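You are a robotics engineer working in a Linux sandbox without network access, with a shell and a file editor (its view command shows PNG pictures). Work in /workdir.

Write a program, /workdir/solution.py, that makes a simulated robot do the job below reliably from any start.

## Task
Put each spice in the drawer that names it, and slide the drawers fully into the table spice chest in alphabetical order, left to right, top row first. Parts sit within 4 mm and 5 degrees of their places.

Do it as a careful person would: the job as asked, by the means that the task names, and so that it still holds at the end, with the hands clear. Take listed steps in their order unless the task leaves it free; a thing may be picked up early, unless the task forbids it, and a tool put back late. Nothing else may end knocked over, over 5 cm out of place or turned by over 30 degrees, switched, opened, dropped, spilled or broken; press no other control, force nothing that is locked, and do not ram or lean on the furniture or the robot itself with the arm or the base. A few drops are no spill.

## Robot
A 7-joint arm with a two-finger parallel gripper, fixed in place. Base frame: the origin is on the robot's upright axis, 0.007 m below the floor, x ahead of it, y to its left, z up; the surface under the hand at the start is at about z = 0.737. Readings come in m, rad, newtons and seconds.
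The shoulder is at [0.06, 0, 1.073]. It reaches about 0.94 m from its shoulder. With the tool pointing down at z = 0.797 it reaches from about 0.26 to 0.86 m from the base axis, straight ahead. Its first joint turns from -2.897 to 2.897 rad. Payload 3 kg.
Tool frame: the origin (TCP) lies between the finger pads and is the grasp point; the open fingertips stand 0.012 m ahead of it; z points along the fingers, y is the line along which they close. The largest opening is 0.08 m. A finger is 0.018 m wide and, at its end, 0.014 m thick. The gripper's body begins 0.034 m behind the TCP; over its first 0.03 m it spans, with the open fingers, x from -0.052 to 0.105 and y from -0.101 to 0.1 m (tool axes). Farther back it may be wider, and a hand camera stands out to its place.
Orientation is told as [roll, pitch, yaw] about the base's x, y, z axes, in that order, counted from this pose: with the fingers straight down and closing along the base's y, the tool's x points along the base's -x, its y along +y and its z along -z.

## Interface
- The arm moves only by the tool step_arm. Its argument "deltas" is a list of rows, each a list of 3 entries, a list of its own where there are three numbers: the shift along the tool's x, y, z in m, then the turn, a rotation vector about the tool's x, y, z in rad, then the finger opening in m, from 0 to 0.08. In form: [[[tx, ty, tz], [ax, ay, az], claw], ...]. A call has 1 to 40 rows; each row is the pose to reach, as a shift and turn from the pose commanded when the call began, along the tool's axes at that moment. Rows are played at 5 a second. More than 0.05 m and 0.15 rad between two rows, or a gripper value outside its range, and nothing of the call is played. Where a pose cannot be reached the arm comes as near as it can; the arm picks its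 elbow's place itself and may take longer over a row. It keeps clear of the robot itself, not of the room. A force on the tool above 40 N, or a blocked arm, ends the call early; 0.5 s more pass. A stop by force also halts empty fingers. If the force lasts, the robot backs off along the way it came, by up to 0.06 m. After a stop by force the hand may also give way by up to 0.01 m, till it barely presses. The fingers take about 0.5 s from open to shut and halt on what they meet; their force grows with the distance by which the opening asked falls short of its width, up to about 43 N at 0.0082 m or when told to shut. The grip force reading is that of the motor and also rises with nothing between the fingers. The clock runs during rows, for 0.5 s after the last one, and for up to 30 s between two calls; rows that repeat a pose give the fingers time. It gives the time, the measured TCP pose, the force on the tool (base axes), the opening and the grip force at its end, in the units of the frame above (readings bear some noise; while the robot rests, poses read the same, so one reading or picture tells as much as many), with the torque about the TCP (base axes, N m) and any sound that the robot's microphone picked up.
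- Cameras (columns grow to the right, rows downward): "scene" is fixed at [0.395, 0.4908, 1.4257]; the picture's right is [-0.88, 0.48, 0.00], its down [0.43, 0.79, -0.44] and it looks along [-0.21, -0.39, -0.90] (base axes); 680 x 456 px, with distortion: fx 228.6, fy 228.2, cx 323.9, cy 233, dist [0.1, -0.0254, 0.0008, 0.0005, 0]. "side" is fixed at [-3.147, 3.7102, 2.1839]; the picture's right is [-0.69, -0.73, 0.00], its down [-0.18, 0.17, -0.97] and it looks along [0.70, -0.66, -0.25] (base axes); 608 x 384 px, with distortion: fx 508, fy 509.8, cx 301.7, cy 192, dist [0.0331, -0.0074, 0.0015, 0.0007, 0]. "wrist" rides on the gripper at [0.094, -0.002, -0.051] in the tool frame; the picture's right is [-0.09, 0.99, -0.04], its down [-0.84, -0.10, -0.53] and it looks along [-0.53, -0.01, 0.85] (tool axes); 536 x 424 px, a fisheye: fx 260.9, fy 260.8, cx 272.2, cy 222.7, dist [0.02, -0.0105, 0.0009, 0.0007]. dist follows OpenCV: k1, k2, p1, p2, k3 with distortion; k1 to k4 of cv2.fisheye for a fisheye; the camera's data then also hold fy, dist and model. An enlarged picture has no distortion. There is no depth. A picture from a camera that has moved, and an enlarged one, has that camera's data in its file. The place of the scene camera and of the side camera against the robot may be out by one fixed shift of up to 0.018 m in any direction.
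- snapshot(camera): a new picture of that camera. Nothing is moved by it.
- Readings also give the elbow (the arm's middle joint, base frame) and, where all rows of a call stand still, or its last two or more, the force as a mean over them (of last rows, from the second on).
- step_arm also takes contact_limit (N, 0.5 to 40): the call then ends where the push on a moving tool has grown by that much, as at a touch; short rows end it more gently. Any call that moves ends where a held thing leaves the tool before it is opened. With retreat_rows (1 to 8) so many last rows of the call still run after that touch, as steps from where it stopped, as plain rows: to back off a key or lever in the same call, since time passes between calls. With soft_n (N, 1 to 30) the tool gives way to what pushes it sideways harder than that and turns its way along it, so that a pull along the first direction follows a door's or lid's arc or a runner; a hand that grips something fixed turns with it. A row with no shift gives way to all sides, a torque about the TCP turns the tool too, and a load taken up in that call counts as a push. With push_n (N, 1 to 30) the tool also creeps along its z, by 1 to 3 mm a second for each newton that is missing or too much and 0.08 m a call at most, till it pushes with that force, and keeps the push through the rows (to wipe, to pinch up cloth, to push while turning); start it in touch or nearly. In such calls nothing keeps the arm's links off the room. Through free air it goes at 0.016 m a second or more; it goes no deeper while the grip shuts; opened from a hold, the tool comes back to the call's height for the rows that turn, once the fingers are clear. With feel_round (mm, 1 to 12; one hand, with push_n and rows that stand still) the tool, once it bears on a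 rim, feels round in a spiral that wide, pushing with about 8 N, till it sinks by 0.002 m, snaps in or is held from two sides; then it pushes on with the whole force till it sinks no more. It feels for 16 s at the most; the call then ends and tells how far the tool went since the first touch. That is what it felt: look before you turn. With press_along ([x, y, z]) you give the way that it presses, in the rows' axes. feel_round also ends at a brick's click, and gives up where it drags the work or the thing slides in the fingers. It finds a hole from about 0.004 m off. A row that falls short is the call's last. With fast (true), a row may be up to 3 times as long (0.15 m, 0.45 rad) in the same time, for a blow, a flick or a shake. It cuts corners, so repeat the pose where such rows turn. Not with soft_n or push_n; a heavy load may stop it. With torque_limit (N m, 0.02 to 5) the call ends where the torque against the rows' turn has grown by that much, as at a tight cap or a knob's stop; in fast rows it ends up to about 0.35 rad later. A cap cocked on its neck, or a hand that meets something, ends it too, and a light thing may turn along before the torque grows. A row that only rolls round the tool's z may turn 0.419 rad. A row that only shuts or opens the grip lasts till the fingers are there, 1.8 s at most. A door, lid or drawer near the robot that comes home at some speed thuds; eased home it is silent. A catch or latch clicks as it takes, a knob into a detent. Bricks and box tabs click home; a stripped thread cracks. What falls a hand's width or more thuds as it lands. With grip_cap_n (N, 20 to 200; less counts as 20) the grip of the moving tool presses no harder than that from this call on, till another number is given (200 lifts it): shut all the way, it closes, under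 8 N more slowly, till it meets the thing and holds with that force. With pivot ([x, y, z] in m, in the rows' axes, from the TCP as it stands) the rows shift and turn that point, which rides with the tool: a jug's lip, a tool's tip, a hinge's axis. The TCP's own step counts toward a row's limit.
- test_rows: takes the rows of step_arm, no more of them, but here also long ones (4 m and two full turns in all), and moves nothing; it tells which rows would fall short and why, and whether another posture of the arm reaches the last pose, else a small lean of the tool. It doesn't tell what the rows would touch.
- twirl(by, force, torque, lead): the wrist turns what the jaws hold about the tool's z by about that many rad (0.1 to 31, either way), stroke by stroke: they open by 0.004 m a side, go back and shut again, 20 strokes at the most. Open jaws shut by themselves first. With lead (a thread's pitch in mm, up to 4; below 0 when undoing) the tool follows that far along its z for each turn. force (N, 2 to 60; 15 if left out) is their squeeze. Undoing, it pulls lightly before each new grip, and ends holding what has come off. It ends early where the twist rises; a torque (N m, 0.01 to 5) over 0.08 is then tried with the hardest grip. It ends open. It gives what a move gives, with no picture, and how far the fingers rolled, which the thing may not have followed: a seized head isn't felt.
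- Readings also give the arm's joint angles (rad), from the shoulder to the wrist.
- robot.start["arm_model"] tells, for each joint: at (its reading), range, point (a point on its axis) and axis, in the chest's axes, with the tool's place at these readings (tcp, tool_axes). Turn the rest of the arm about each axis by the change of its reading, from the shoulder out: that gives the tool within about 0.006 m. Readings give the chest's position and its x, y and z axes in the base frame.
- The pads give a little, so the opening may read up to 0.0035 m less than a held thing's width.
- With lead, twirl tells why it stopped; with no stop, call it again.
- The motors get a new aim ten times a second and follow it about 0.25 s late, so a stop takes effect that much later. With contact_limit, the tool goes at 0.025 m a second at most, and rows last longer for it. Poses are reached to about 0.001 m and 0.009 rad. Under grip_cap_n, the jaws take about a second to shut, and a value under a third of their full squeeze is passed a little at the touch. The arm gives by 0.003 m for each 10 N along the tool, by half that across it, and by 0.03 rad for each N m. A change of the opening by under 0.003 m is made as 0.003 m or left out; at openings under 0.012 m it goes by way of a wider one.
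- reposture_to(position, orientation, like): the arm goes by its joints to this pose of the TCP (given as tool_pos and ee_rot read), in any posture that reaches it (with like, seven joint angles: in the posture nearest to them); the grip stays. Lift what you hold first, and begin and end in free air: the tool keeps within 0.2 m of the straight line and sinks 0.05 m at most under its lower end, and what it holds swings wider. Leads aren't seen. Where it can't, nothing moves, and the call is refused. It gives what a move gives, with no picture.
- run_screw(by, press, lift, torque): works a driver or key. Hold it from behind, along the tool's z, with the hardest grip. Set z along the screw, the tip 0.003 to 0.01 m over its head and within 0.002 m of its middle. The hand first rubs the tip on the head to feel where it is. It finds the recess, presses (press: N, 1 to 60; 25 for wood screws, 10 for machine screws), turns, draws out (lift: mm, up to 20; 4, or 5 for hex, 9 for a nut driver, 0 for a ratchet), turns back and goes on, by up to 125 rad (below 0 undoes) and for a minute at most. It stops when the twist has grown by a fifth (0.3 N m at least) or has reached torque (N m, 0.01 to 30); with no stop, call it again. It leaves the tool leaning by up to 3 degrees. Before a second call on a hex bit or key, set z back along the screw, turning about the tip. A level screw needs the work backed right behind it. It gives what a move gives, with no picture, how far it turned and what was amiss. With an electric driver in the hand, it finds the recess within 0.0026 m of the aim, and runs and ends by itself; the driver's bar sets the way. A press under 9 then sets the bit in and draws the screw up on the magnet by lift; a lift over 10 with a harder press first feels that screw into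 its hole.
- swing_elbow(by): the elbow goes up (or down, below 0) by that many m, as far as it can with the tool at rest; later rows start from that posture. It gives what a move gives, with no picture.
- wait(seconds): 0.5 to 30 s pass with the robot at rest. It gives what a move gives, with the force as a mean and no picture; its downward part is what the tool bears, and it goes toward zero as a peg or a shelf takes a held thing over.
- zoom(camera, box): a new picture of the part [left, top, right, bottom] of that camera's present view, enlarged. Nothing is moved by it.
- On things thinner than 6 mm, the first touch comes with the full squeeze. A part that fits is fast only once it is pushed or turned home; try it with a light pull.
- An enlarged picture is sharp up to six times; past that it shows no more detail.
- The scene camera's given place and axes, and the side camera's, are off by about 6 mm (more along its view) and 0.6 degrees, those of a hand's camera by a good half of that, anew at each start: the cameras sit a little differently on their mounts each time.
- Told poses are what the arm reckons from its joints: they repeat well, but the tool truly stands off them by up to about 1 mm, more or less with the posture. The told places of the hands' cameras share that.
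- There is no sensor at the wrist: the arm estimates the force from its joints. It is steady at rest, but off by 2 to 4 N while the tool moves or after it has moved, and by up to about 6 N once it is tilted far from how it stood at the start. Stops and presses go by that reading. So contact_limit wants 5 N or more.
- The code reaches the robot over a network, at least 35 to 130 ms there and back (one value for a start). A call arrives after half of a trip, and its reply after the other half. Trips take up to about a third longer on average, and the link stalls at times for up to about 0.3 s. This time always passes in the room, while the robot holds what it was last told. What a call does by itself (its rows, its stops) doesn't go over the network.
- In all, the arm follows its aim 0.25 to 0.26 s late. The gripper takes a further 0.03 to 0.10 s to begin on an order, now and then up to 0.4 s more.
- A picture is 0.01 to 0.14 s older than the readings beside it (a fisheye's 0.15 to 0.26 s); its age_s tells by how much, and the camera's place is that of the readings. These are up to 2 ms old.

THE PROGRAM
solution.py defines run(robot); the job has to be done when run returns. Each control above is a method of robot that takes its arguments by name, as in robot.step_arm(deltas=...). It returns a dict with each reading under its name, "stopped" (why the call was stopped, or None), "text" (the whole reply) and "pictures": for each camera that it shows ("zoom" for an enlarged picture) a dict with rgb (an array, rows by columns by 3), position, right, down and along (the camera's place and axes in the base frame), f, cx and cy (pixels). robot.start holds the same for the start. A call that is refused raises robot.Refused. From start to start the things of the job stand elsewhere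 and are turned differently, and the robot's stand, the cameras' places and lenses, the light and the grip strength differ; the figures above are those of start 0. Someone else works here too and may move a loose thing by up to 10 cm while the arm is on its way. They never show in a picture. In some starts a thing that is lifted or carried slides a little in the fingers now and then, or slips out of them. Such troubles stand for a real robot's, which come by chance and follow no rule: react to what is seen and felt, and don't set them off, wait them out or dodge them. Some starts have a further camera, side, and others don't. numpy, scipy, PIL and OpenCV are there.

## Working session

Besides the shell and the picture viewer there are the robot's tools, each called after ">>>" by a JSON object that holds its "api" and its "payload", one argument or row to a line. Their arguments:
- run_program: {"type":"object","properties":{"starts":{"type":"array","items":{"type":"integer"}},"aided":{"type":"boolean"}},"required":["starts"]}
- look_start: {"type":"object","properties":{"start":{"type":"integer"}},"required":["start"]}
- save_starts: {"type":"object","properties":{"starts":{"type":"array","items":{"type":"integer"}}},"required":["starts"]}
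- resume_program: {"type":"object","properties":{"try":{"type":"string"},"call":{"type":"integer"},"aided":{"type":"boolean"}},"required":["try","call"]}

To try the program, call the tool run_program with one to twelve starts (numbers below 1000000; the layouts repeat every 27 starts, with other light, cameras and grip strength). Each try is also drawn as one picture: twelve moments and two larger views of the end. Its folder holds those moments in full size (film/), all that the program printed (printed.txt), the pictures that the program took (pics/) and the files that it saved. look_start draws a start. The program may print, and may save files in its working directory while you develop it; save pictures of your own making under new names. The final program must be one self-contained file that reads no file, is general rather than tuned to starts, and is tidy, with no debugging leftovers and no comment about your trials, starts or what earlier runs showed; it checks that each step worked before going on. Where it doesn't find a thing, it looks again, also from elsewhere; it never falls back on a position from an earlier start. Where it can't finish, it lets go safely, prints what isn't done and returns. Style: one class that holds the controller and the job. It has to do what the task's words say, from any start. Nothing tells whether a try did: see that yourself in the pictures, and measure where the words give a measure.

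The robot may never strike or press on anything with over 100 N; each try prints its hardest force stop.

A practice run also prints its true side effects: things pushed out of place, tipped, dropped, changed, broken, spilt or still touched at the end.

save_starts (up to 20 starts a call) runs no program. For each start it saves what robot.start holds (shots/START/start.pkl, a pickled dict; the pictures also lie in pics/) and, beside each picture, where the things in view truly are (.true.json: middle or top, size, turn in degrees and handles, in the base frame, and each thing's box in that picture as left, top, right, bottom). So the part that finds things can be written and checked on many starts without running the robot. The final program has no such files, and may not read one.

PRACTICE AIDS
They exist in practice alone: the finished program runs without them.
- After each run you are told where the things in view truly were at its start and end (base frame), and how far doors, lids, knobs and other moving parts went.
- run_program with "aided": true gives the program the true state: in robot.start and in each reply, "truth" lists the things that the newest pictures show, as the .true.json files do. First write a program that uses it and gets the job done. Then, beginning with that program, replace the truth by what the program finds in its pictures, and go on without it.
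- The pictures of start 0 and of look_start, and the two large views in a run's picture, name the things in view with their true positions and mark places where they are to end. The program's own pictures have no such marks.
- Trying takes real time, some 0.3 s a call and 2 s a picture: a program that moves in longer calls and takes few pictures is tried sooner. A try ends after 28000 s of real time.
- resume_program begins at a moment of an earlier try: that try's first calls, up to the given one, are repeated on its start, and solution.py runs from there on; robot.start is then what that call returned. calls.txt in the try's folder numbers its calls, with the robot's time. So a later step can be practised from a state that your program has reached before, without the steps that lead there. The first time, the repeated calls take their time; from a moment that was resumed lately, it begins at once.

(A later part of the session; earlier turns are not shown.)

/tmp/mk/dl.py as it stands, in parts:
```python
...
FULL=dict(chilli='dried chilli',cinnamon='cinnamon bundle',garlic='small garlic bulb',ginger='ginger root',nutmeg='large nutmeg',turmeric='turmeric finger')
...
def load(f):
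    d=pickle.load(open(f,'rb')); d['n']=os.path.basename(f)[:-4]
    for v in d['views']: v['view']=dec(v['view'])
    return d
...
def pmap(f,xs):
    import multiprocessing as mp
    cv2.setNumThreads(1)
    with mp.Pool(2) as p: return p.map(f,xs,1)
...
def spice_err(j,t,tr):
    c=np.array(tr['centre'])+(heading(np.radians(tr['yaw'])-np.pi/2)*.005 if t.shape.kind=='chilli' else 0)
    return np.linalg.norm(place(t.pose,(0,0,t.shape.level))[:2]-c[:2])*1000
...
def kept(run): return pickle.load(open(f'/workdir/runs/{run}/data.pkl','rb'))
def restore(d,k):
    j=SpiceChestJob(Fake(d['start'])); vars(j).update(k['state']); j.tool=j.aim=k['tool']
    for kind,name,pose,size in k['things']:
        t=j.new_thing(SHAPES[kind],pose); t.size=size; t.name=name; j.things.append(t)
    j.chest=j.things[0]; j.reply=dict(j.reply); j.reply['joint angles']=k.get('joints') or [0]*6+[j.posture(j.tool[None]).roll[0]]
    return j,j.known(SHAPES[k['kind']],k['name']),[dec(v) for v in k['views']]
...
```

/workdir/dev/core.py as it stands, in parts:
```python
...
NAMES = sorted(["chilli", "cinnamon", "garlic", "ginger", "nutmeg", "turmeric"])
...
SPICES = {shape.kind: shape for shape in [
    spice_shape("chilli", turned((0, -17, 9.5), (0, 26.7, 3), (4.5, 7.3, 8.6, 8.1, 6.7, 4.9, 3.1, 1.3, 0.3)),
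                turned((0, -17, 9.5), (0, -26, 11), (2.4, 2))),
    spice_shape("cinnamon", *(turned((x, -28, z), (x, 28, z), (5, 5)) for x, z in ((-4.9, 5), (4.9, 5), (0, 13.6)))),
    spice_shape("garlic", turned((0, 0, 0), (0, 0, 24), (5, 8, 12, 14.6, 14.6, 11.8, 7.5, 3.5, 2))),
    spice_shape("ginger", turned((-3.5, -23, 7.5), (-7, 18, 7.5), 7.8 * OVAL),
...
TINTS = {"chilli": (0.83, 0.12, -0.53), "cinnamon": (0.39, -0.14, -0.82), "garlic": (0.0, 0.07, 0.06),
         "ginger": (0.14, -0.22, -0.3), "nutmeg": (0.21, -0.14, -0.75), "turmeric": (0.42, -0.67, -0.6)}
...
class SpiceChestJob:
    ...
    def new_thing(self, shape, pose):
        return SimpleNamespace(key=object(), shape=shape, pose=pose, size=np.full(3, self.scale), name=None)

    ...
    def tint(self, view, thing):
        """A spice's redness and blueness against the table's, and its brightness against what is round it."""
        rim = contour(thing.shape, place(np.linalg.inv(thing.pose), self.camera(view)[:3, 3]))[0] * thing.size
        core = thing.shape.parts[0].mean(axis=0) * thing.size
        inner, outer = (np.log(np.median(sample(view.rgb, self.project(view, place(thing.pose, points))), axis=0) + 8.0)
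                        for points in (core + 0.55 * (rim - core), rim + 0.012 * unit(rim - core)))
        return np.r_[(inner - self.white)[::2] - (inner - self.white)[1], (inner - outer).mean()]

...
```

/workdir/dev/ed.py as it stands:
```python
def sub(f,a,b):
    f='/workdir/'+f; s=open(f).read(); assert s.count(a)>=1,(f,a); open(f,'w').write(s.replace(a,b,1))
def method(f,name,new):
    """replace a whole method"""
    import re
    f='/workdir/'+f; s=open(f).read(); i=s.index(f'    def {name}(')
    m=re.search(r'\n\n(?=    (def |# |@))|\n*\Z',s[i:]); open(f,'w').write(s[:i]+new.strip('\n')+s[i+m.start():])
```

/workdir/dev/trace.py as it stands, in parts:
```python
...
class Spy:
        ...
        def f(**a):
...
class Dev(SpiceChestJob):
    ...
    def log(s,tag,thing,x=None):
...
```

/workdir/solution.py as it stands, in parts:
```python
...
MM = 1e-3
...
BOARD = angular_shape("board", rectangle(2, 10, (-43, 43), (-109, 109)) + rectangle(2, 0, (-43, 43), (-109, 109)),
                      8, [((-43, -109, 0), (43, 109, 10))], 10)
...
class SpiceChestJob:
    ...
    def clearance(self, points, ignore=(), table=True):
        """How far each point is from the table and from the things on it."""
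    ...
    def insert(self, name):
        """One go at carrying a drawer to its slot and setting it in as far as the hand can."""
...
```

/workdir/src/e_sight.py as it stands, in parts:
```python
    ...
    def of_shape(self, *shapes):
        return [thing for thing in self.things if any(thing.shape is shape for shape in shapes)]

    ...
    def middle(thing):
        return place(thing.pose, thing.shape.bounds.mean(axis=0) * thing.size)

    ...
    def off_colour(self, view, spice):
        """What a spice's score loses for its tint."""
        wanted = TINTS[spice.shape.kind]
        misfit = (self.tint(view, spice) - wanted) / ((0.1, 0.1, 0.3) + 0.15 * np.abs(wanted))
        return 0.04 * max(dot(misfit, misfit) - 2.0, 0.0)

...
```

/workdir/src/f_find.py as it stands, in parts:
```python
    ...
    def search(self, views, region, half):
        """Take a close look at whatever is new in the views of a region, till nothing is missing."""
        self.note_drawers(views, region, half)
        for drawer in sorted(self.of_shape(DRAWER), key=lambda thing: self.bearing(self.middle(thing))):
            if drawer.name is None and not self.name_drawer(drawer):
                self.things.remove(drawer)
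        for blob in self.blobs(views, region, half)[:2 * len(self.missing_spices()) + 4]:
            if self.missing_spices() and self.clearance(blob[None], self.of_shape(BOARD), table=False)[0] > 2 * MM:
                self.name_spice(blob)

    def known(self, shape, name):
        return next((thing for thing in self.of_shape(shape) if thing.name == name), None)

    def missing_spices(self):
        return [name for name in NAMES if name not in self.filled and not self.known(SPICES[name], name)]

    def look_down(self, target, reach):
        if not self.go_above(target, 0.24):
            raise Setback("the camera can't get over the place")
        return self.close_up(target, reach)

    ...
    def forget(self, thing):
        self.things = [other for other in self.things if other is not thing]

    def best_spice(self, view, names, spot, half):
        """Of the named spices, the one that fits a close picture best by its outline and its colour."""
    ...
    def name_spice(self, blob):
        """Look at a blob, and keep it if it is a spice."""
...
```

```bash
cd /workdir && cat src/h_job.py; cat dev/trace.py dev/build.sh
```

```text
    # Handling.

    def go(self, goal, *onward):
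        """Travel to a pose, with the load if there is one."""
        arrived = self.travel(goal, *onward)
        self.check_load()
        if not arrived:
            self.failed.append(goal)
            raise Setback("the arm did not get there")

    def has_slipped(self):
        return self.opening < min(0.5 * self.held.width, 3 * MM) or "left" in (self.reply["stopped"] or "")

    def check_load(self):
        """Follow the load, and raise a setback if it has left the fingers."""
        if self.held:
            self.held.pose = self.tool @ self.held.in_hand
            if self.has_slipped():
                lost, self.held = self.held, None
                self.filled.discard(lost.name)
                lost.pose = frame((*lost.pose[:2, 3], self.table)) @ about(2, yaw_of(lost.pose))
                raise Setback("it slipped out of the fingers")

    def come_over(self, thing, grip, top_view):
        """Hover over a grip and look again. The grip follows if the thing lies a little otherwise than thought."""
        self.claw = grip.opening
        self.go(raised(grip.pose, HOVER), grip.pose)
        view = self.close_up(self.middle(thing), 0.07 if thing.shape is DRAWER else 0.05)
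        before = thing.pose
        if thing.shape is DRAWER:
            score = self.fit([view], thing, (3, 2, 1.5, 1, 1), ON_PLANE) - 0.15
        else:
            ray = self.middle(thing) - self.camera(top_view)[:3, 3]
            grounds = self.ground(self.middle(thing) + 0.03 * heading(np.arange(8) * np.pi / 4))
            fits = []
            for height in np.unique(np.linspace(grounds.min(), grounds.max(), 3)) - self.ground(self.middle(thing)):
                thing.pose = frame(ray * height / ray[2]) @ before
                self.fit([top_view, view], thing, (3, 2, 1.5, 1, 1), ANY_WAY)
                fits.append((self.fit([view], thing, (1.5,), (1e-4,)), thing.pose))
            score, thing.pose = max(fits, key=lambda fit: fit[0])
        self.log("hover", thing, score)
        if score < 0.38:
            thing.pose = before
            self.failed.append(grip.pose)
            raise Setback("it is not where it was")
        if thing.shape is DRAWER:
            grip.pose = thing.pose @ np.linalg.inv(grip.in_hand)

    def pick(self, thing, grip):
        """From above, go down to a grip, shut the fingers and lift."""
        self.claw = grip.opening
        distance, angle = gap(self.aim, raised(grip.pose, HOVER))
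        if distance > 0.012 or angle > 0.1:
            self.go(raised(grip.pose, HOVER))
        self.slide(raised(grip.pose, 0.04), step=0.01, rest=0)
        if not self.slide(grip.pose, step=0.005, contact_limit=8):
            if gap(self.tool, grip.pose)[0] > 4 * MM:
                self.failed.append(grip.pose)
                raise Setback("the fingers did not get down")
            self.slide(raised(self.aim, MM))
        self.set_claw(0.0, rows=3, grip_cap_n=40 if thing.shape is DRAWER else 20)
        self.log("grip", thing, (self.opening, grip.width))
        slack = 4 * MM if thing.shape is DRAWER else 7 * MM + 0.04 * gap(grip.pose @ grip.in_hand, thing.pose)[1]
        if not max(grip.width - slack, 0.5 * MM) < self.opening < grip.width + 4 * MM:
            self.failed.append(grip.pose)
            self.set_claw(grip.opening)
            raise Setback("the fingers did not take it")
        thing.in_hand, thing.width, self.held = grip.in_hand, self.opening, thing
        self.slide(raised(self.aim, 0.03), step=0.007)
        self.check_load()

    def let_go(self, spare):
        self.check_load()
        self.set_claw(self.opening + spare, rows=3)
        self.held = None

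    def set_down(self, pose):
        """Set the load on the table with the tool at a pose, and lift the hand off it."""
        self.go(raised(pose, 0.03), pose)
        self.slide(raised(pose, 0.5 * MM), step=0.004, contact_limit=6)
        self.let_go(0.014)
        self.slide(raised(self.aim, HOVER))

    def move_aside(self, *suspects):
        """Carry a thing to where it is easier to work with: the first of the suspects that were tried least."""
        thing = min(filter(None, suspects), key=lambda suspect: self.moves[suspect.shape.kind, suspect.name])
        thing, view = self.find(thing.shape, thing.name)
        grips = self.drawer_grips if thing.shape is DRAWER else self.spice_grips
        grip = self.cheapest(grips(thing), self.parking(thing))
        if grip:
            self.log("aside", thing, grip)
            self.come_over(thing, grip, view)
            self.pick(thing, grip)
            self.set_down(grip.sequel.pose)
        self.moves[thing.shape.kind, thing.name] += 1

    def recover(self):
        """After a setback, get the hand clear and set down what it holds."""
        self.back_off()
        for _ in range(3):
            if self.held:
                grip = SimpleNamespace(pose=self.aim, in_hand=self.held.in_hand, opening=self.opening + 0.014)
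                try:
                    self.set_down(self.parking(self.held)(grip).pose)
                except Setback:
                    self.back_off()
        if self.held:
            self.slide(raised(self.aim, self.table - self.held.pose[2, 3]), step=0.005, contact_limit=6)
            self.held = None
            self.let_go(0.014)
            self.back_off()

    # The job.

    def look_inside(self, name):
        """Look into a drawer, and note it as filled if its spice lies on its floor."""
        for _ in range(3):
            drawer, view = self.find(DRAWER, name)
            spice = self.spice_inside(drawer, view)
            if spice.score > 0.5 and spice.end_room > MM or not is_long(spice.shape) or not self.settle(drawer):
                break
        if spice.score + self.clutter(drawer, view) > 0.9:
            self.filled.add(name)
            self.forget(self.known(SPICES[name], name))

    def settle(self, drawer):
        """Pinch just above each end of a drawer, and draw in a spice that leans on the rim. True if there was one."""
        flip, tilt = grid((0, np.pi), np.arange(-4, 5) * 0.15)
        for end, inwards in zip(CAVITY[:, 1] * self.scale, (1, -1)):
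            spot = frame((0, end + inwards * 4 * MM, CAVITY[1, 2] * self.scale + 14 * MM))
            poses = drawer.pose @ spot @ about(2, np.pi / 2 + flip) @ about(1, tilt) @ FINGERS_DOWN
            costs = self.effort(poses, 0.06, [drawer], self.of_shape(SPICES[drawer.name])) + 3 * tilt ** 2
            self.claw, pose = 0.06, poses[costs.argmin()]
            if not np.isfinite(costs.min()) or not self.travel(raised(pose, 0.04)):
                continue
            self.slide(pose, step=0.005, contact_limit=6)
            self.set_claw(0.0, rows=3, grip_cap_n=20)
            caught = MM < self.opening < 0.04
            self.log("pinch", drawer, self.opening)
            if caught:
                self.slide(frame(0.03 * inwards * drawer.pose[:3, 1] + 2 * MM * UP) @ self.aim, step=0.003)
            self.set_claw(0.06)
            self.slide(raised(self.aim, 0.04))
            if caught:
                return True
        return False

    def fill(self, name):
        """One go at putting a spice into its drawer."""
        drawer = self.known(DRAWER, name) or self.find(DRAWER, name)[0]
        spice = self.known(SPICES[name], name)
        if name in self.lifted and (spice is None or np.linalg.norm(self.middle(spice) - self.middle(drawer)) < 0.1):
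            self.look_inside(name)
            drawer = self.known(DRAWER, name)
        if name in self.filled:
            return
        if not any(self.drawer_grips(drawer, by_front=True)) and not self.moves[DRAWER.kind, name]:
            return self.move_aside(drawer)
        spice, view = self.find(SPICES[name], name)
        if not self.check_neighbours():
            return

        def release(grip):
            return self.release_over(drawer, spice, grip)

        grip = self.cheapest(self.spice_grips(spice, SQUARE), release)
        if grip is None:
            return self.ease_filling(spice, drawer)
        self.log("fill", spice, grip)
        self.come_over(spice, grip, view)
        alike = (other for other in self.spice_grips(spice, SQUARE) if gap(other.pose, self.aim)[1] < 0.2)
        grip = self.cheapest(alike, release)
        if grip is None:
            raise Setback("the spice lies otherwise than it seemed")
        self.lifted.add(name)
        self.pick(spice, grip)
        grip.width = self.opening
        target = release(grip)
        self.go(target.above, target.pose)
        view = self.covered(self.close_up(self.middle(drawer), 0.07), [spice])
        if not self.refit([view], drawer, (3, 2, 1.5, 1, 1), ON_PLANE, 0.6):
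            drawer, _ = self.find(DRAWER, name)
            target = release(grip)
            if not np.isfinite(target.cost):
                raise Setback("the drawer has been moved out of the spice's reach")
            self.go(target.above, target.pose)
        target = release(grip)
        self.slide(target.above)
        self.slide(target.pose, step=0.005, contact_limit=6)
        self.log("release", spice, self.check_load())
        self.let_go(8 * MM)
        self.slide(target.above)
        self.look_inside(name)
        if name not in self.filled:
            raise Setback("the spice does not show in its drawer")

    def ease_filling(self, spice, drawer):
        """No grip brings a spice into its drawer: move whatever is most in the way."""
        over = frame(FLOOR_MIDDLE * self.scale + 0.06 * UP) @ about(2, (-np.pi / 2, np.pi / 2)) @ FINGERS_DOWN
        neighbours = self.drawers_near(self.middle(spice), 0.13)
        if self.effort(drawer.pose @ over, 0.03).min() > 2.5:
            self.move_aside(drawer, spice, *neighbours)
        elif any(self.spice_grips(spice)):
            self.move_aside(spice, drawer, *neighbours)
        else:
            self.move_aside(*neighbours, spice)

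    def drawers_near(self, point, reach):
        """The loose drawers within reach of a point, the nearest first."""
        def distance(drawer):
            return np.hypot(*(self.middle(drawer) - point)[:2])

        return sorted((drawer for drawer in self.loose_drawers() if distance(drawer) < reach), key=distance)

    def insert(self, name):
        """One go at carrying a drawer to its slot and setting it in as far as the hand can."""
        if self.tries[self.insert, name] > 1 or not self.protrusion:
            self.inspect_chest()
        was_filled = name in self.filled
        drawer, view = self.find(DRAWER, name)
        if was_filled and name not in self.filled or not self.check_neighbours():
            return
        grip = self.cheapest(self.drawer_grips(drawer, by_front=True), lambda grip: self.entry(drawer, grip))
        if grip is None:
            in_the_way = [other for other in self.drawers_near(self.slot(name, 0.07)[:3, 3], 0.11) if other is not drawer]
            suspects = (*in_the_way, drawer) if self.is_barred(drawer) else (drawer, *in_the_way)
            return self.move_aside(*suspects, *self.drawers_near(self.middle(drawer), 0.13))
        self.log("shelve", drawer, grip)
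        self.come_over(drawer, grip, view)
        self.pick(drawer, grip)
        outs = np.linspace(LINED_UP * self.scale, grip.sequel.out, 6)
        self.go(*self.slot(name, outs) @ np.linalg.inv(drawer.in_hand))
        for attempt in range(3):
            hand = self.line_up(drawer)
            self.slide(self.slot(name, 84 * MM * self.scale) @ hand, step=0.005)
            self.slide(self.slot(name, grip.sequel.out) @ hand, step=0.004, contact_limit=6 + attempt)
            out = -(np.linalg.inv(self.slot(name)) @ self.tool @ drawer.in_hand)[1, 3]
            if out < (LODGED + 2 * MM) * self.scale or self.has_slipped():
                break
            self.slide(self.slot(name, LINED_UP * self.scale) @ hand, step=0.005)
        else:
            self.failed.append(self.aim)
            self.filled.discard(name)
            raise Setback("the drawer does not go into its slot")
        self.held, drawer.pose, self.protrusion[name] = None, self.resting(name, min(out, 0.06)), out
        self.set_claw(drawer.width + 8 * MM, rows=3)
        self.log("in", drawer, out)
        self.slide(self.slot(name, out + 0.05) @ hand, step=0.012)
        self.inspect_chest()

    def measure_hold(self, drawer, view):
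        """Measure how a held drawer sits in the fingers; it may have slid between them."""
        expected, fits = drawer.pose, []
        for slid in product((0,), np.arange(-6, 7, 3) * MM, np.arange(-27, 4, 3) * MM):
            drawer.pose = expected @ frame(slid)
            score = self.fit([view], drawer, (2, 1.5, 1, 0.7), (MM, 2 * MM, 2 * MM))
            fits.append((score - min(15 * gap(expected, drawer.pose)[0], 0.1), drawer.pose))
        score, drawer.pose = max(fits, key=lambda fit: fit[0])
        self.log("refit", drawer, score)
        if score < 0.55:
            raise Setback("the drawer sits askew in the fingers")
        drawer.in_hand = np.linalg.inv(self.tool) @ drawer.pose

    def line_up(self, drawer):
        """Bring a held drawer exactly in front of its slot. Gives the tool's pose in the drawer's frame."""
        self.check_load()
        view = self.close_up(self.middle(drawer), 0.06)
        self.measure_hold(drawer, view)
        if place(np.linalg.inv(drawer.pose), view.told[:3, 3])[1] < 0:
            edges = self.edges_near(view, self.chest, 3 * MM)
            if edges and edges.support.mean() < 0.5:
                raise Setback("the chest is not where it was")
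            self.refit([view], self.chest, (3, 2, 1.5, 1, 0.7), (2 * MM, 2 * MM, 0.5 * MM, 0, 0, 0.01), 0.6)
        hand = np.linalg.inv(drawer.in_hand)
        self.slide(self.slot(drawer.name, LINED_UP * self.scale) @ hand, step=0.005)
        return hand

    def push_home(self, name):
        """Push a drawer in by its knob with the shut fingers. They rise at first, to lift a sunken front."""
        drawer, out = self.known(DRAWER, name), self.protrusion[name]
        push = self.push(drawer, out)
        if not np.isfinite(push.cost):
            raise Setback("the fingers can't get at the knob")
        sunk = (place(self.slot(name, out), KNOB_TIP) - place(self.resting(name, out), KNOB_TIP))[2] + 2 * MM
        self.set_claw(0.0, grip_cap_n=20)
        outs = np.linspace(out + 0.012, -MM, int(out / (2.5 * MM)) + 7)
        lifts = np.interp(outs, (min(out - 0.015, 0.034), out), (0.0, -sunk))
        way = raised(self.slot(name, outs), lifts) @ push.pose
        self.go(way[0], way[-1])
        self.play(np.array([*way, way[-1]]), contact_limit=7)
        self.log("home", drawer, (np.linalg.inv(self.slot(name)) @ self.tool @ np.linalg.inv(push.pose))[1, 3])
        self.slide(self.slot(name, out + 0.012) @ push.pose)
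        self.inspect_chest()

    def open_steps(self):
        """The steps that are not done, in their order."""
        steps = [(self.fill, name) for name in NAMES if name not in self.filled]
        for name in NAMES:
            if self.protrusion.get(name, np.inf) > FLUSH:
                steps.append((self.push_home if name in self.protrusion else self.insert, name))
        return steps

    def run(self):
        """Do the job, and tell what is left undone."""
        try:
            self.look_round()
            while steps := [step for step in self.open_steps() if self.tries[step] < MOST_TRIES]:
                action, name = steps[0]
                self.tries[action, name] += 1
                try:
                    action(name)
                except (Setback, self.robot.Refused) as setback:
                    print(f"{name}: {setback}")
                    self.recover()
            self.travel(self.overview(0.0))
        except (Setback, self.robot.Refused) as setback:
            print(f"Stopped: {setback}")
        for action, name in self.open_steps():
            print(f"Not done: {action.__name__.replace('_', ' ')} the {name} drawer")


import pickle, time as _t
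np.set_printoptions(suppress=True,linewidth=200,precision=3)
FULL=dict(chilli='dried chilli',cinnamon='cinnamon bundle',garlic='small garlic bulb',ginger='ginger root',nutmeg='large nutmeg',turmeric='turmeric finger')
class Spy:
    def __init__(s,rb): s.rb=rb; s.start=rb.start; s.Refused=rb.Refused; s.truth={}; s.n=0; s.q=rb.start['joint angles']; s.last=None; s.out=open('log.txt','w'); s.see(rb.start)
    def see(s,r):
        for x in r.get('truth') or []: s.truth[x['name']]=dict(x,n=s.n)
    def __getattr__(s,k):
        def f(**a):
            r=getattr(s.rb,k)(**a); s.n+=1; s.see(r)
            if k=='test_rows':
                if 'short' in r['text']: s.p('  ?',r['text'][18:130],np.round(s.q,1))
                return r
            if k=='reposture_to' and s.last!=k: s.p('  unwind',np.round(s.q,1))
            if k=='reposture_to' and np.abs(np.subtract(r['joint angles'],a['like'])).max()>.15: s.p('  unlike',np.round(a['like'],2),r['joint angles'])
            s.q=r.get('joint angles',s.q); s.last=k
            if r['stopped'] or 'short' in r['text'] or 'sound' in r['text']: s.p('  !',k,str(r['stopped']).replace('the force on the tool changed by as much as was asked','CONTACT').split('; the commanded')[0],round(r['opening'],4),[l[:150] for l in r['text'].split('\n') if 'short' in l or 'sound' in l],np.round(r['contact_force'],1),np.round(r['joint angles'],2))
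            return r
        return f
    def p(s,*a): print(s.n,*a,file=s.out,flush=True)
def enc(v):
    d={k:x for k,x in vars(v).items() if k not in('slopes','inner')}; d['rgb']=cv2.imencode('.png',v.rgb)[1]; d['free']=cv2.imencode('.png',v.free)[1]; return d
class Dev(SpiceChestJob):
    kept=[]; lastview=None
    def as_view(s,*a,**k):
        s.lastview=v=super().as_view(*a,**k); v.n=s.robot.n; return v
    def log(s,tag,thing,x=None):
        k=thing.shape.kind; t=s.robot.truth.get('table spice chest' if k=='chest' else f'{thing.name} spice drawer' if k=='drawer' else FULL.get(k)); e=''
        if t: e=f"err{((s.middle(thing)-t['centre'])@thing.pose[:3,:3]*1000).round(1)} yaw{np.degrees(wrap(yaw_of(thing.pose)-np.radians(t['yaw']))):.1f} tilt{np.degrees(np.arccos(min(1,thing.pose[2,2]))):.1f}/{t['tilt']} age{s.robot.n-t['n']}"
        V=[x] if hasattr(x,'rgb') else x if isinstance(x,list) else [s.lastview]
        if tag=='refit' and (k=='drawer' and thing.name in s.protrusion): V=[]
        s.kept.append(dict(pose=thing.pose,tag=tag,name=thing.name,kind=k,n=s.robot.n,views=[enc(v) for v in V],truth=dict(s.robot.truth),tool=s.tool,joints=s.reply['joint angles'],things=[(t.shape.kind,t.name,t.pose,t.size) for t in s.things],state={k:getattr(s,k) for k in('scale','table','table_pose','mount_error','white')}))
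        if tag=='slots': x=str({k[:3]:round(v*1000,1) for k,v in s.protrusion.items()}).replace('np.float64','')
        elif hasattr(x,'rgb') or isinstance(x,list): x=''
        elif hasattr(x,'in_hand'): x=f"cost{x.cost:.1f}+{x.sequel.cost:.1f} lean{np.arccos(min(1,-x.pose[2,2])):.2f} q7 {s.posture(x.pose[None]).roll[0]:.1f} r{s.radius(x.pose[:3,3]):.2f} w{x.width*1000:.0f} out{getattr(x.sequel,'out',0)*1000:.0f}"
        elif x is not None and not isinstance(x,str): x=np.round(np.array(x,float),4).tolist()
        s.robot.p(tag,thing.name,'D'*(k=='drawer'),x,e,np.round(s.reply['contact_force'],1) if tag in('in','home') else '')
    def recover(s,*a):
        import sys; s.robot.p('SETBACK',sys.exc_info()[1]); return super().recover(*a)
def run(robot):
    j=Dev(Spy(robot))
    try: j.run()
    finally:
        pickle.dump(dict(kept=j.kept,start=dict(robot.start)),open('data.pkl','wb')); import resource; print('cpu',round(_t.process_time()),'MB',resource.getrusage(0).ru_maxrss//1024)
#!/bin/bash
cd /workdir; cat src/[a-y]_*.py > dev/core.py; if [ -n "$1" ]; then cat dev/core.py "$@" > solution.py; fi
```

```bash
cd /workdir && cat dev/dl.py; cat dev/t_class.py; cat dev/rep.py; cat dev/lookonly.py; cat runs/021_start33/log.txt | head -40; du -sh runs; df -h . | tail -1
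```

```text
import os; os.environ['OMP_NUM_THREADS']=os.environ['OPENBLAS_NUM_THREADS']='1'
import sys,pickle,glob,time,os; sys.path.insert(0,'/workdir/dev')
from core import *; from mont import montage
np.set_printoptions(suppress=True,linewidth=200,precision=4)
FULL=dict(chilli='dried chilli',cinnamon='cinnamon bundle',garlic='small garlic bulb',ginger='ginger root',nutmeg='large nutmeg',turmeric='turmeric finger')
class Fake:
    def __init__(s,st): s.start=st
def runs(): return sorted(glob.glob('/workdir/data/*.pkl'),key=lambda f:int(os.path.basename(f)[:-4]))
def dec(d):
    v=SimpleNamespace(**d); v.rgb=cv2.imdecode(v.rgb,-1); v.free=cv2.imdecode(v.free,-1); return SpiceChestJob.with_slopes(v)
def load(f):
    d=pickle.load(open(f,'rb')); d['n']=os.path.basename(f)[:-4]
    for v in d['views']: v['view']=dec(v['view'])
    return d
def bgr(im): return np.ascontiguousarray(np.clip(im,0,255).astype(np.uint8)[...,::-1])

def tagged(d,t): return [v['view'] for v in d['views'] if v['tag']==t]
def job(d):
    j=SpiceChestJob(Fake(d['start'])); f=f'/workdir/cache/t{d["n"]}.pkl'
    if os.path.exists(f): j.table_pose=pickle.load(open(f,'rb'))
    else:
        j.find_table([j.lens,j.as_view(d['start']['pictures']['scene'],False)]+tagged(d,'table')); pickle.dump(j.table_pose,open(f,'wb'))
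    return j
def pmap(f,xs):
    import multiprocessing as mp
    cv2.setNumThreads(1)
    with mp.Pool(2) as p: return p.map(f,xs,1)
def files(): return [f'/workdir/data/{n}.pkl' for n in sys.argv[1:]] or runs()
def caljob(d):
    j=job(d); p,s,j.mount_error=pickle.load(open(f'/workdir/cache/c{d["n"]}.pkl','rb')); j.scale=s[0]; j.chest=j.new_thing(CHEST,p); j.things=[j.chest]; j.table=j.table_pose[2,3]=p[2,3]; return j
def true_drawer(j,t): return frame((*t['centre'][:2],j.table))@about(2,np.radians(t['yaw']))@frame((0,-.0319*j.scale,0))
def survey_truth(d): return {**d['truth'],**[v for v in d['views'] if v['tag']=='chest'][-1]['truth']}
def fulljob(d):
    j=caljob(d)
    for k,p,s in pickle.load(open(f'/workdir/cache/d{d["n"]}.pkl','rb')):
        t=j.new_thing(dict(drawer=DRAWER,board=BOARD)[k],p); t.size=s; j.things.append(t)
        if k=='board': t.size[2]=1
    return j
def spice_err(j,t,tr):
    c=np.array(tr['centre'])+(heading(np.radians(tr['yaw'])-np.pi/2)*.005 if t.shape.kind=='chilli' else 0)
    return np.linalg.norm(place(t.pose,(0,0,t.shape.level))[:2]-c[:2])*1000
SHAPES=dict(chest=CHEST,drawer=DRAWER,board=BOARD,**SPICES)
def kept(run): return pickle.load(open(f'/workdir/runs/{run}/data.pkl','rb'))
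def restore(d,k):
    j=SpiceChestJob(Fake(d['start'])); vars(j).update(k['state']); j.tool=j.aim=k['tool']
    for kind,name,pose,size in k['things']:
        t=j.new_thing(SHAPES[kind],pose); t.size=size; t.name=name; j.things.append(t)
    j.chest=j.things[0]; j.reply=dict(j.reply); j.reply['joint angles']=k.get('joints') or [0]*6+[j.posture(j.tool[None]).roll[0]]
    return j,j.known(SHAPES[k['kind']],k['name']),[dec(v) for v in k['views']]
def overlay(j,v,things,w=.001):
    im=bgr(v.rgb); im[v.free==0]=im[v.free==0]//2+(60,0,0)
    for t in things:
        e=j.edges_near(v,t,w)
        if e:
            for u,s in zip(j.project(v,place(t.pose,e.local*t.size)),e.support): cv2.circle(im,tuple((u*8).astype(int).tolist()),12,(0,255,0) if s>.4 else (0,0,255),-1,cv2.LINE_AA,3)
    return im
from dl import *
def one(f):
    d=load(f); j=fulljob(d); S=np.zeros((6,6)); E=np.zeros((6,6))*np.nan; C=np.zeros((6,6,3)); bad=[]
    j.white=np.log(np.median(np.vstack([im[ok] for im,ok in (j.flatten(v,j.table_pose,TABLE_HALF-.1,.02) for v in tagged(d,'survey'))]),0)+8)
    for a,k in enumerate(NAMES):
        for tag in ('top:','hover:'):
            v=[v for v in d['views'] if v['tag']==tag+FULL[k]]
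            if not v: continue
            v=v[0]; t=v['truth'][FULL[k]]; R=frame((t['centre'][0]+.004,t['centre'][1]-.004,j.ground(np.array(t['centre']))))
            for b,kk in enumerate(NAMES):
                if tag=='hover:' and a!=b: continue
                m=j.spot(SPICES[kk],[v['view']],R,.05,1,.8*MM,j.things)[0]
                if tag=='top:': S[a,b]=m.score; C[a,b]=j.tint(v['view'],m)
                if a==b:
                    E[a,(tag=='hover:')*3:][:3]=e=m.score,spice_err(j,m,t),(j.middle(m)[2]-t['centre'][2])*1000
                    if e[0]<.4 or e[1]>4 or abs(e[2])>4:
                        im=bgr(v['view'].rgb); im[v['view'].free==0]//=2
                        for u in j.project(v['view'],place(m.pose,contour(m.shape,place(np.linalg.inv(m.pose),j.camera(v['view'])[:3,3]))[0]*m.size)): cv2.circle(im,tuple(u.astype(int).tolist()),2,(0,255,0),-1)
                        bad.append((im,f'{d["n"]} {tag} {e[0]:.2f} {e[1]:.0f} {e[2]:.0f}'))
    return S,E,C,bad
R=pmap(one,files()); S,E,C=(np.array([r[k] for r in R]) for k in range(3)); pickle.dump((S,E,C),open('cache/class.pkl','wb'))
print(S.min(0).diagonal().round(2)); print(S.max(0).round(2)); D=C[:,range(6),range(6)]; print(np.hstack([D.mean(0),D.std(0),D.min(0),D.max(0)]).round(2))
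for q in (10,90): print(q); print(np.nanpercentile(E,q,axis=0).round(2).T)
B=sum([r[3] for r in R],[]); print(len(B)); montage([b[0] for b in B[:32]],8,'view/a.png',.42,[b[1] for b in B])
import sys,glob,re
for f in sorted(glob.glob(f'/workdir/runs/{sys.argv[1]}*/log.txt'),key=lambda f:int(re.search(r'start(\d+)',f)[1])):
    L=open(f).read().split('\n'); c=lambda w:sum(w in l for l in L)
    print('==',f.split('/')[-2],'unwind',c('unwind'),'test-short',c('  ?'),'aside',c('aside'),'pinch',c('pinch'))
    show=set()
    for i,l in enumerate(L):
        if 'SETB' in l: show|=set(range(i-int(sys.argv[2]) if len(sys.argv)>2 else i-2,i+1))
        elif '  !' in l and not ('CONTACT' in l and ' home ' in L[i+1] and float(L[i+1].split()[4])>-.003): show.add(i)
        elif 'unlike' in l or 'pinch' in l and float(l.split()[4])>.001: show.add(i)
    for i in sorted(show)[:24]: print(re.sub(r' +',' ',L[i])[:190])

class Look(Dev):
    def run(s): s.look_round(); print(s.missing_spices(),len(s.loose_drawers()))
Dev=Look
54 boards None   err[-0.7  0.3 -0.4] yaw0.1 tilt0.0/0 age0 
75 spice nutmeg  0.9239 err[ 0.8 -0.6  1. ] yaw-0.6 tilt0.0/0 age0 
78 spice cinnamon  0.5341 err[  0.7 -20.9   0.6] yaw179.8 tilt0.0/0 age0 
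81 spice ginger  0.603 err[ 0.8  0.5 -0.3] yaw-0.5 tilt0.0/0 age0 
84 spice turmeric  0.8571 err[ 0.7 -0.2  0.5] yaw179.6 tilt0.0/0 age0 
87 spice chilli  0.4816 err[ 1.  -5.2  2.5] yaw0.1 tilt0.0/9 age0 
90 spice ginger  -0.0217 err[ -54.3 -168.9  -10. ] yaw-180.0 tilt180.0/0 age0 
93 spice garlic  0.546 err[0.7 1.2 0.5] yaw-88.7 tilt0.0/0 age0 
4.0G	runs
/dev/vda        252G  6.1G   76G   8% /
```

```bash
cd /workdir && dev/build.sh && cat > dev/t_tint.py <<'EOF'
from dl import *
def one(f):
    try: d=pickle.load(open(f,'rb'))
    except Exception as e: return []
    out=[]
    for k in d.get('kept',[]):
        if k.get('tag') in('spice','fill','inside') and 'state' in k and 'white' in k['state'] and k['kind'] in FULL and 'pose' in k:
            j,t,V=restore(d,k); t=j.new_thing(SPICES[k['kind']],k['pose'])
            tr=k['truth'].get(FULL[k['kind']])
            if tr and V and spice_err(j,t,tr)<5:
                out.append((f.split('/')[-2],k['tag'],k['kind'],j.tint(V[0],t),j.white))
    return out
R=sum(pmap(one,sorted(glob.glob('/workdir/runs/01[3-9]*/data.pkl')+glob.glob('/workdir/runs/02*/data.pkl'))),[])
pickle.dump(R,open('cache/tints.pkl','wb'))
for tags in (('spice','fill'),('inside',)):
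  for k in NAMES:
    D=np.array([r[3] for r in R if r[2]==k and r[1] in tags]); print(k,len(D),np.hstack([D.mean(0),D.std(0),D.min(0),D.max(0)]).round(2))
S,E,C=pickle.load(open('cache/class.pkl','rb')); D=C[:,range(6),range(6)]; print(np.hstack([D.mean(0),D.std(0),D.min(0),D.max(0)]).round(2))
print(S.min(0).diagonal().round(2)); print(S.max(0).round(2))
for r in R:
    if r[2]=='chilli' and r[1]=='spice': print(r[0],r[3].round(2),r[4].round(2))
EOF
time python dev/t_tint.py
```

```text
chilli 41 [ 0.83  0.13 -0.52  0.12  0.15  0.12  0.63 -0.25 -0.75  1.17  0.41 -0.27]
cinnamon 40 [ 0.39 -0.15 -0.85  0.05  0.09  0.13  0.26 -0.44 -1.07  0.55  0.01 -0.55]
garlic 40 [ 0.01  0.08  0.07  0.02  0.02  0.13 -0.04  0.04 -0.12  0.03  0.13  0.36]
ginger 43 [ 0.14 -0.22 -0.39  0.03  0.05  0.12  0.08 -0.35 -0.63  0.21 -0.14  0.05]
nutmeg 41 [ 0.21 -0.14 -0.77  0.04  0.05  0.19  0.15 -0.35 -1.07  0.29 -0.04 -0.21]
turmeric 41 [ 0.42 -0.67 -0.6   0.06  0.18  0.1   0.32 -1.22 -0.74  0.59 -0.38 -0.35]
chilli 39 [ 0.82  0.12 -0.26  0.13  0.12  0.14  0.54 -0.18 -0.54  1.09  0.32  0.06]
cinnamon 35 [ 0.36 -0.11 -0.41  0.08  0.08  0.2   0.15 -0.29 -0.82  0.56  0.03 -0.02]
garlic 40 [ 0.01  0.05  0.3   0.05  0.05  0.12 -0.08 -0.04  0.08  0.13  0.15  0.58]
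ginger 37 [ 0.15 -0.2   0.18  0.06  0.06  0.1   0.05 -0.4  -0.04  0.29 -0.11  0.38]
nutmeg 43 [ 0.19 -0.1  -0.37  0.06  0.06  0.2   0.05 -0.22 -0.77  0.29 -0.    0.  ]
turmeric 39 [ 0.41 -0.55  0.09  0.09  0.13  0.15  0.28 -0.93 -0.32  0.63 -0.3   0.37]
[[ 0.83  0.12 -0.53  0.14  0.15  0.12  0.52 -0.23 -0.73  1.13  0.36 -0.3 ]
 [ 0.39 -0.14 -0.82  0.06  0.1   0.14  0.2  -0.35 -1.08  0.56  0.01 -0.52]
 [ 0.    0.07  0.06  0.05  0.04  0.15 -0.09 -0.02 -0.17  0.13  0.16  0.37]
 [ 0.14 -0.22 -0.36  0.05  0.06  0.13  0.03 -0.42 -0.51  0.29 -0.1   0.07]
 [ 0.21 -0.14 -0.8   0.06  0.06  0.17  0.06 -0.26 -1.13  0.37 -0.   -0.24]
 [ 0.42 -0.67 -0.62  0.08  0.15  0.1   0.28 -1.09 -0.79  0.64 -0.38 -0.35]]
[0.47 0.69 0.48 0.59 0.58 0.78]
[[0.83 0.43 0.52 0.38 0.89 0.48]
 [0.45 0.94 0.48 0.36 0.48 0.65]
 [0.34 0.55 0.78 0.31 0.66 0.53]
 [0.48 0.32 0.36 0.79 0.53 0.62]
 [0.35 0.43 0.55 0.24 0.95 0.3 ]
 [0.45 0.45 0.28 0.4  0.51 0.88]]
021_start33 [ 0.75 -0.23 -0.59] [5.12 5.08 4.98]
real	0m6.461s
user	0m10.053s
sys	0m1.591s
```

```bash
cd /workdir && cat > dev/t_tint2.py <<'EOF'
from dl import *
S,E,C=pickle.load(open('cache/class.pkl','rb')); R=pickle.load(open('cache/tints.pkl','rb'))
W=np.array([TINTS[k] for k in NAMES])
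def ev(name,tol,W=W,thr=2.,g=.04):
    P=g*np.maximum((((C-W)/tol)**2).sum(-1)-thr,0); T=S-P
    own=T[:,range(6),range(6)]; O=T.copy(); O[:,range(6),range(6)]=-9
    print(name,'own min',own.min(0).round(2),'margin min',(own-O.max(2)).min(0).round(2),'false max',O.max((0,1)).round(2), 'own pen max',P[:,range(6),range(6)].max(0).round(2))
    print('   runs pen',[round(max(g*max((((r[3]-W[i])/tol[i])**2).sum()-thr,0) for r in R if r[2]==k and r[1]!='inside'),2) for i,k in enumerate(NAMES)])
ev('old',(0.1,0.1,0.3)+.15*abs(W))
sat=np.hypot(W[:,0],W[:,1])[:,None]
for a,b,c in ((.1,.15,.4),(.08,.17,.38),(.08,.2,.38),(.07,.2,.35),(.09,.15,.35)):
    ev(f'{a},{b},{c}',np.hstack([a+b*sat,a+b*sat,c+0*sat]))
W2=W.copy(); W2[0,1]=.08
ev('new',np.hstack([.08+.17*sat,.08+.17*sat,.38+0*sat]),W2)
EOF
python dev/t_tint2.py | sed 's/np.float64//g'
```

```text
old own min [0.46 0.69 0.48 0.59 0.57 0.75] margin min [-0.12  0.23 -0.04  0.18  0.41  0.4 ] false max [0.25 0.55 0.22 0.34 0.89 0.56] own pen max [0.27 0.04 0.   0.05 0.01 0.1 ]
   runs pen [(0.37), (0.17), 0.0, 0.0, (0.05), (0.23)]
0.1,0.15,0.4 own min [0.47 0.69 0.48 0.59 0.57 0.77] margin min [-0.12  0.22 -0.04  0.18  0.41  0.41] false max [0.33 0.55 0.34 0.34 0.89 0.58] own pen max [0.04 0.   0.   0.03 0.02 0.07]
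   runs pen [(0.09), (0.06), 0.0, 0.0, (0.02), (0.18)]
0.08,0.17,0.38 own min [0.47 0.69 0.48 0.59 0.55 0.76] margin min [-0.12  0.22 -0.04  0.18  0.4   0.41] false max [0.33 0.55 0.31 0.34 0.89 0.58] own pen max [0.04 0.01 0.   0.06 0.03 0.08]
   runs pen [(0.09), (0.08), 0.0, 0.0, (0.04), (0.19)]
0.08,0.2,0.38 own min [0.47 0.69 0.48 0.59 0.56 0.78] margin min [-0.12  0.2  -0.04  0.18  0.4   0.42] false max [0.36 0.55 0.31 0.34 0.89 0.6 ] own pen max [0.02 0.   0.   0.04 0.03 0.05]
   runs pen [(0.06), (0.06), 0.0, 0.0, (0.03), (0.14)]
0.07,0.2,0.35 own min [0.47 0.69 0.48 0.59 0.54 0.77] margin min [-0.12  0.22 -0.04  0.18  0.38  0.41] false max [0.35 0.55 0.26 0.34 0.89 0.59] own pen max [0.03 0.01 0.02 0.06 0.04 0.06]
   runs pen [(0.07), (0.08), 0.0, 0.0, (0.05), (0.16)]
0.09,0.15,0.35 own min [0.47 0.69 0.48 0.59 0.54 0.76] margin min [-0.12  0.24 -0.04  0.18  0.39  0.4 ] false max [0.32 0.55 0.27 0.34 0.89 0.57] own pen max [0.05 0.01 0.   0.05 0.04 0.09]
   runs pen [(0.1), (0.08), 0.0, 0.0, (0.03), (0.21)]
new own min [0.47 0.69 0.48 0.59 0.55 0.76] margin min [-0.12  0.22 -0.04  0.18  0.4   0.41] false max [0.34 0.55 0.31 0.34 0.89 0.58] own pen max [0.06 0.01 0.   0.06 0.03 0.08]
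   runs pen [(0.11), (0.08), 0.0, 0.0, (0.04), (0.19)]
```

```bash
cd /workdir && cat dev/ed.py && python - <<'EOF'
import sys; sys.path.insert(0,'dev')
from ed import *
sub('src/e_sight.py','''        misfit = (self.tint(view, spice) - wanted) / ((0.1, 0.1, 0.3) + 0.15 * np.abs(wanted))
''','''        leeway = 0.08 + 0.2 * np.hypot(*wanted[:2])
        misfit = (self.tint(view, spice) - wanted) / (leeway, leeway, 0.38)
''')
method('src/f_find.py','name_spice','''    def name_spice(self, spot):
        """Look at a spot, and again at a find far off its middle. True if that is a spice, which is then kept."""
        for _ in range(2):
            spice = self.best_spice(self.look_down(spot, 0.07), NAMES, spot, 0.06)
            self.log("spice", spice, spice.score)
            if spice.score < 0.3 or np.hypot(*(self.middle(spice) - spot)[:2]) < 0.025:
                break
            spot = self.middle(spice)
        rival = self.known(spice.shape, spice.name)
        if spice.score <= (rival.score if rival else 0.42):
            return False
        self.forget(rival)
        self.things.append(spice)
        return True
''')
sub('src/f_find.py','''            if self.missing_spices() and self.clearance(blob[None], self.of_shape(BOARD), table=False)[0] > 2 * MM:
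                self.name_spice(blob)
''','''            for _ in range(3):
                is_new = self.clearance(blob[None], self.of_shape(BOARD), table=False)[0] > 2 * MM
                if not (is_new and self.missing_spices() and self.name_spice(blob)):
                    break
''')
EOF
dev/build.sh dev/trace.py; grep -n "def name_spice" -A18 solution.py
```

```text
def sub(f,a,b):
    f='/workdir/'+f; s=open(f).read(); assert s.count(a)>=1,(f,a); open(f,'w').write(s.replace(a,b,1))
def method(f,name,new):
    """replace a whole method"""
    import re
    f='/workdir/'+f; s=open(f).read(); i=s.index(f'    def {name}(')
    m=re.search(r'\n\n(?=    (def |# |@))|\n*\Z',s[i:]); open(f,'w').write(s[:i]+new.strip('\n')+s[i+m.start():])
1107:    def name_spice(self, spot):
1108-        """Look at a spot, and again at a find far off its middle. True if that is a spice, which is then kept."""
1109-        for _ in range(2):
1110-            spice = self.best_spice(self.look_down(spot, 0.07), NAMES, spot, 0.06)
1111-            self.log("spice", spice, spice.score)
1112-            if spice.score < 0.3 or np.hypot(*(self.middle(spice) - spot)[:2]) < 0.025:
1113-                break
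1114-            spot = self.middle(spice)
1115-        rival = self.known(spice.shape, spice.name)
1116-        if spice.score <= (rival.score if rival else 0.42):
1117-            return False
1118-        self.forget(rival)
1119-        self.things.append(spice)
1120-        return True
1121-
1122-    def check_neighbours(self):
1123-        """Find anew the loose drawers below the camera that no longer stand where they did."""
1124-        view = self.snapshot()
1125-        for drawer in self.loose_drawers():
```

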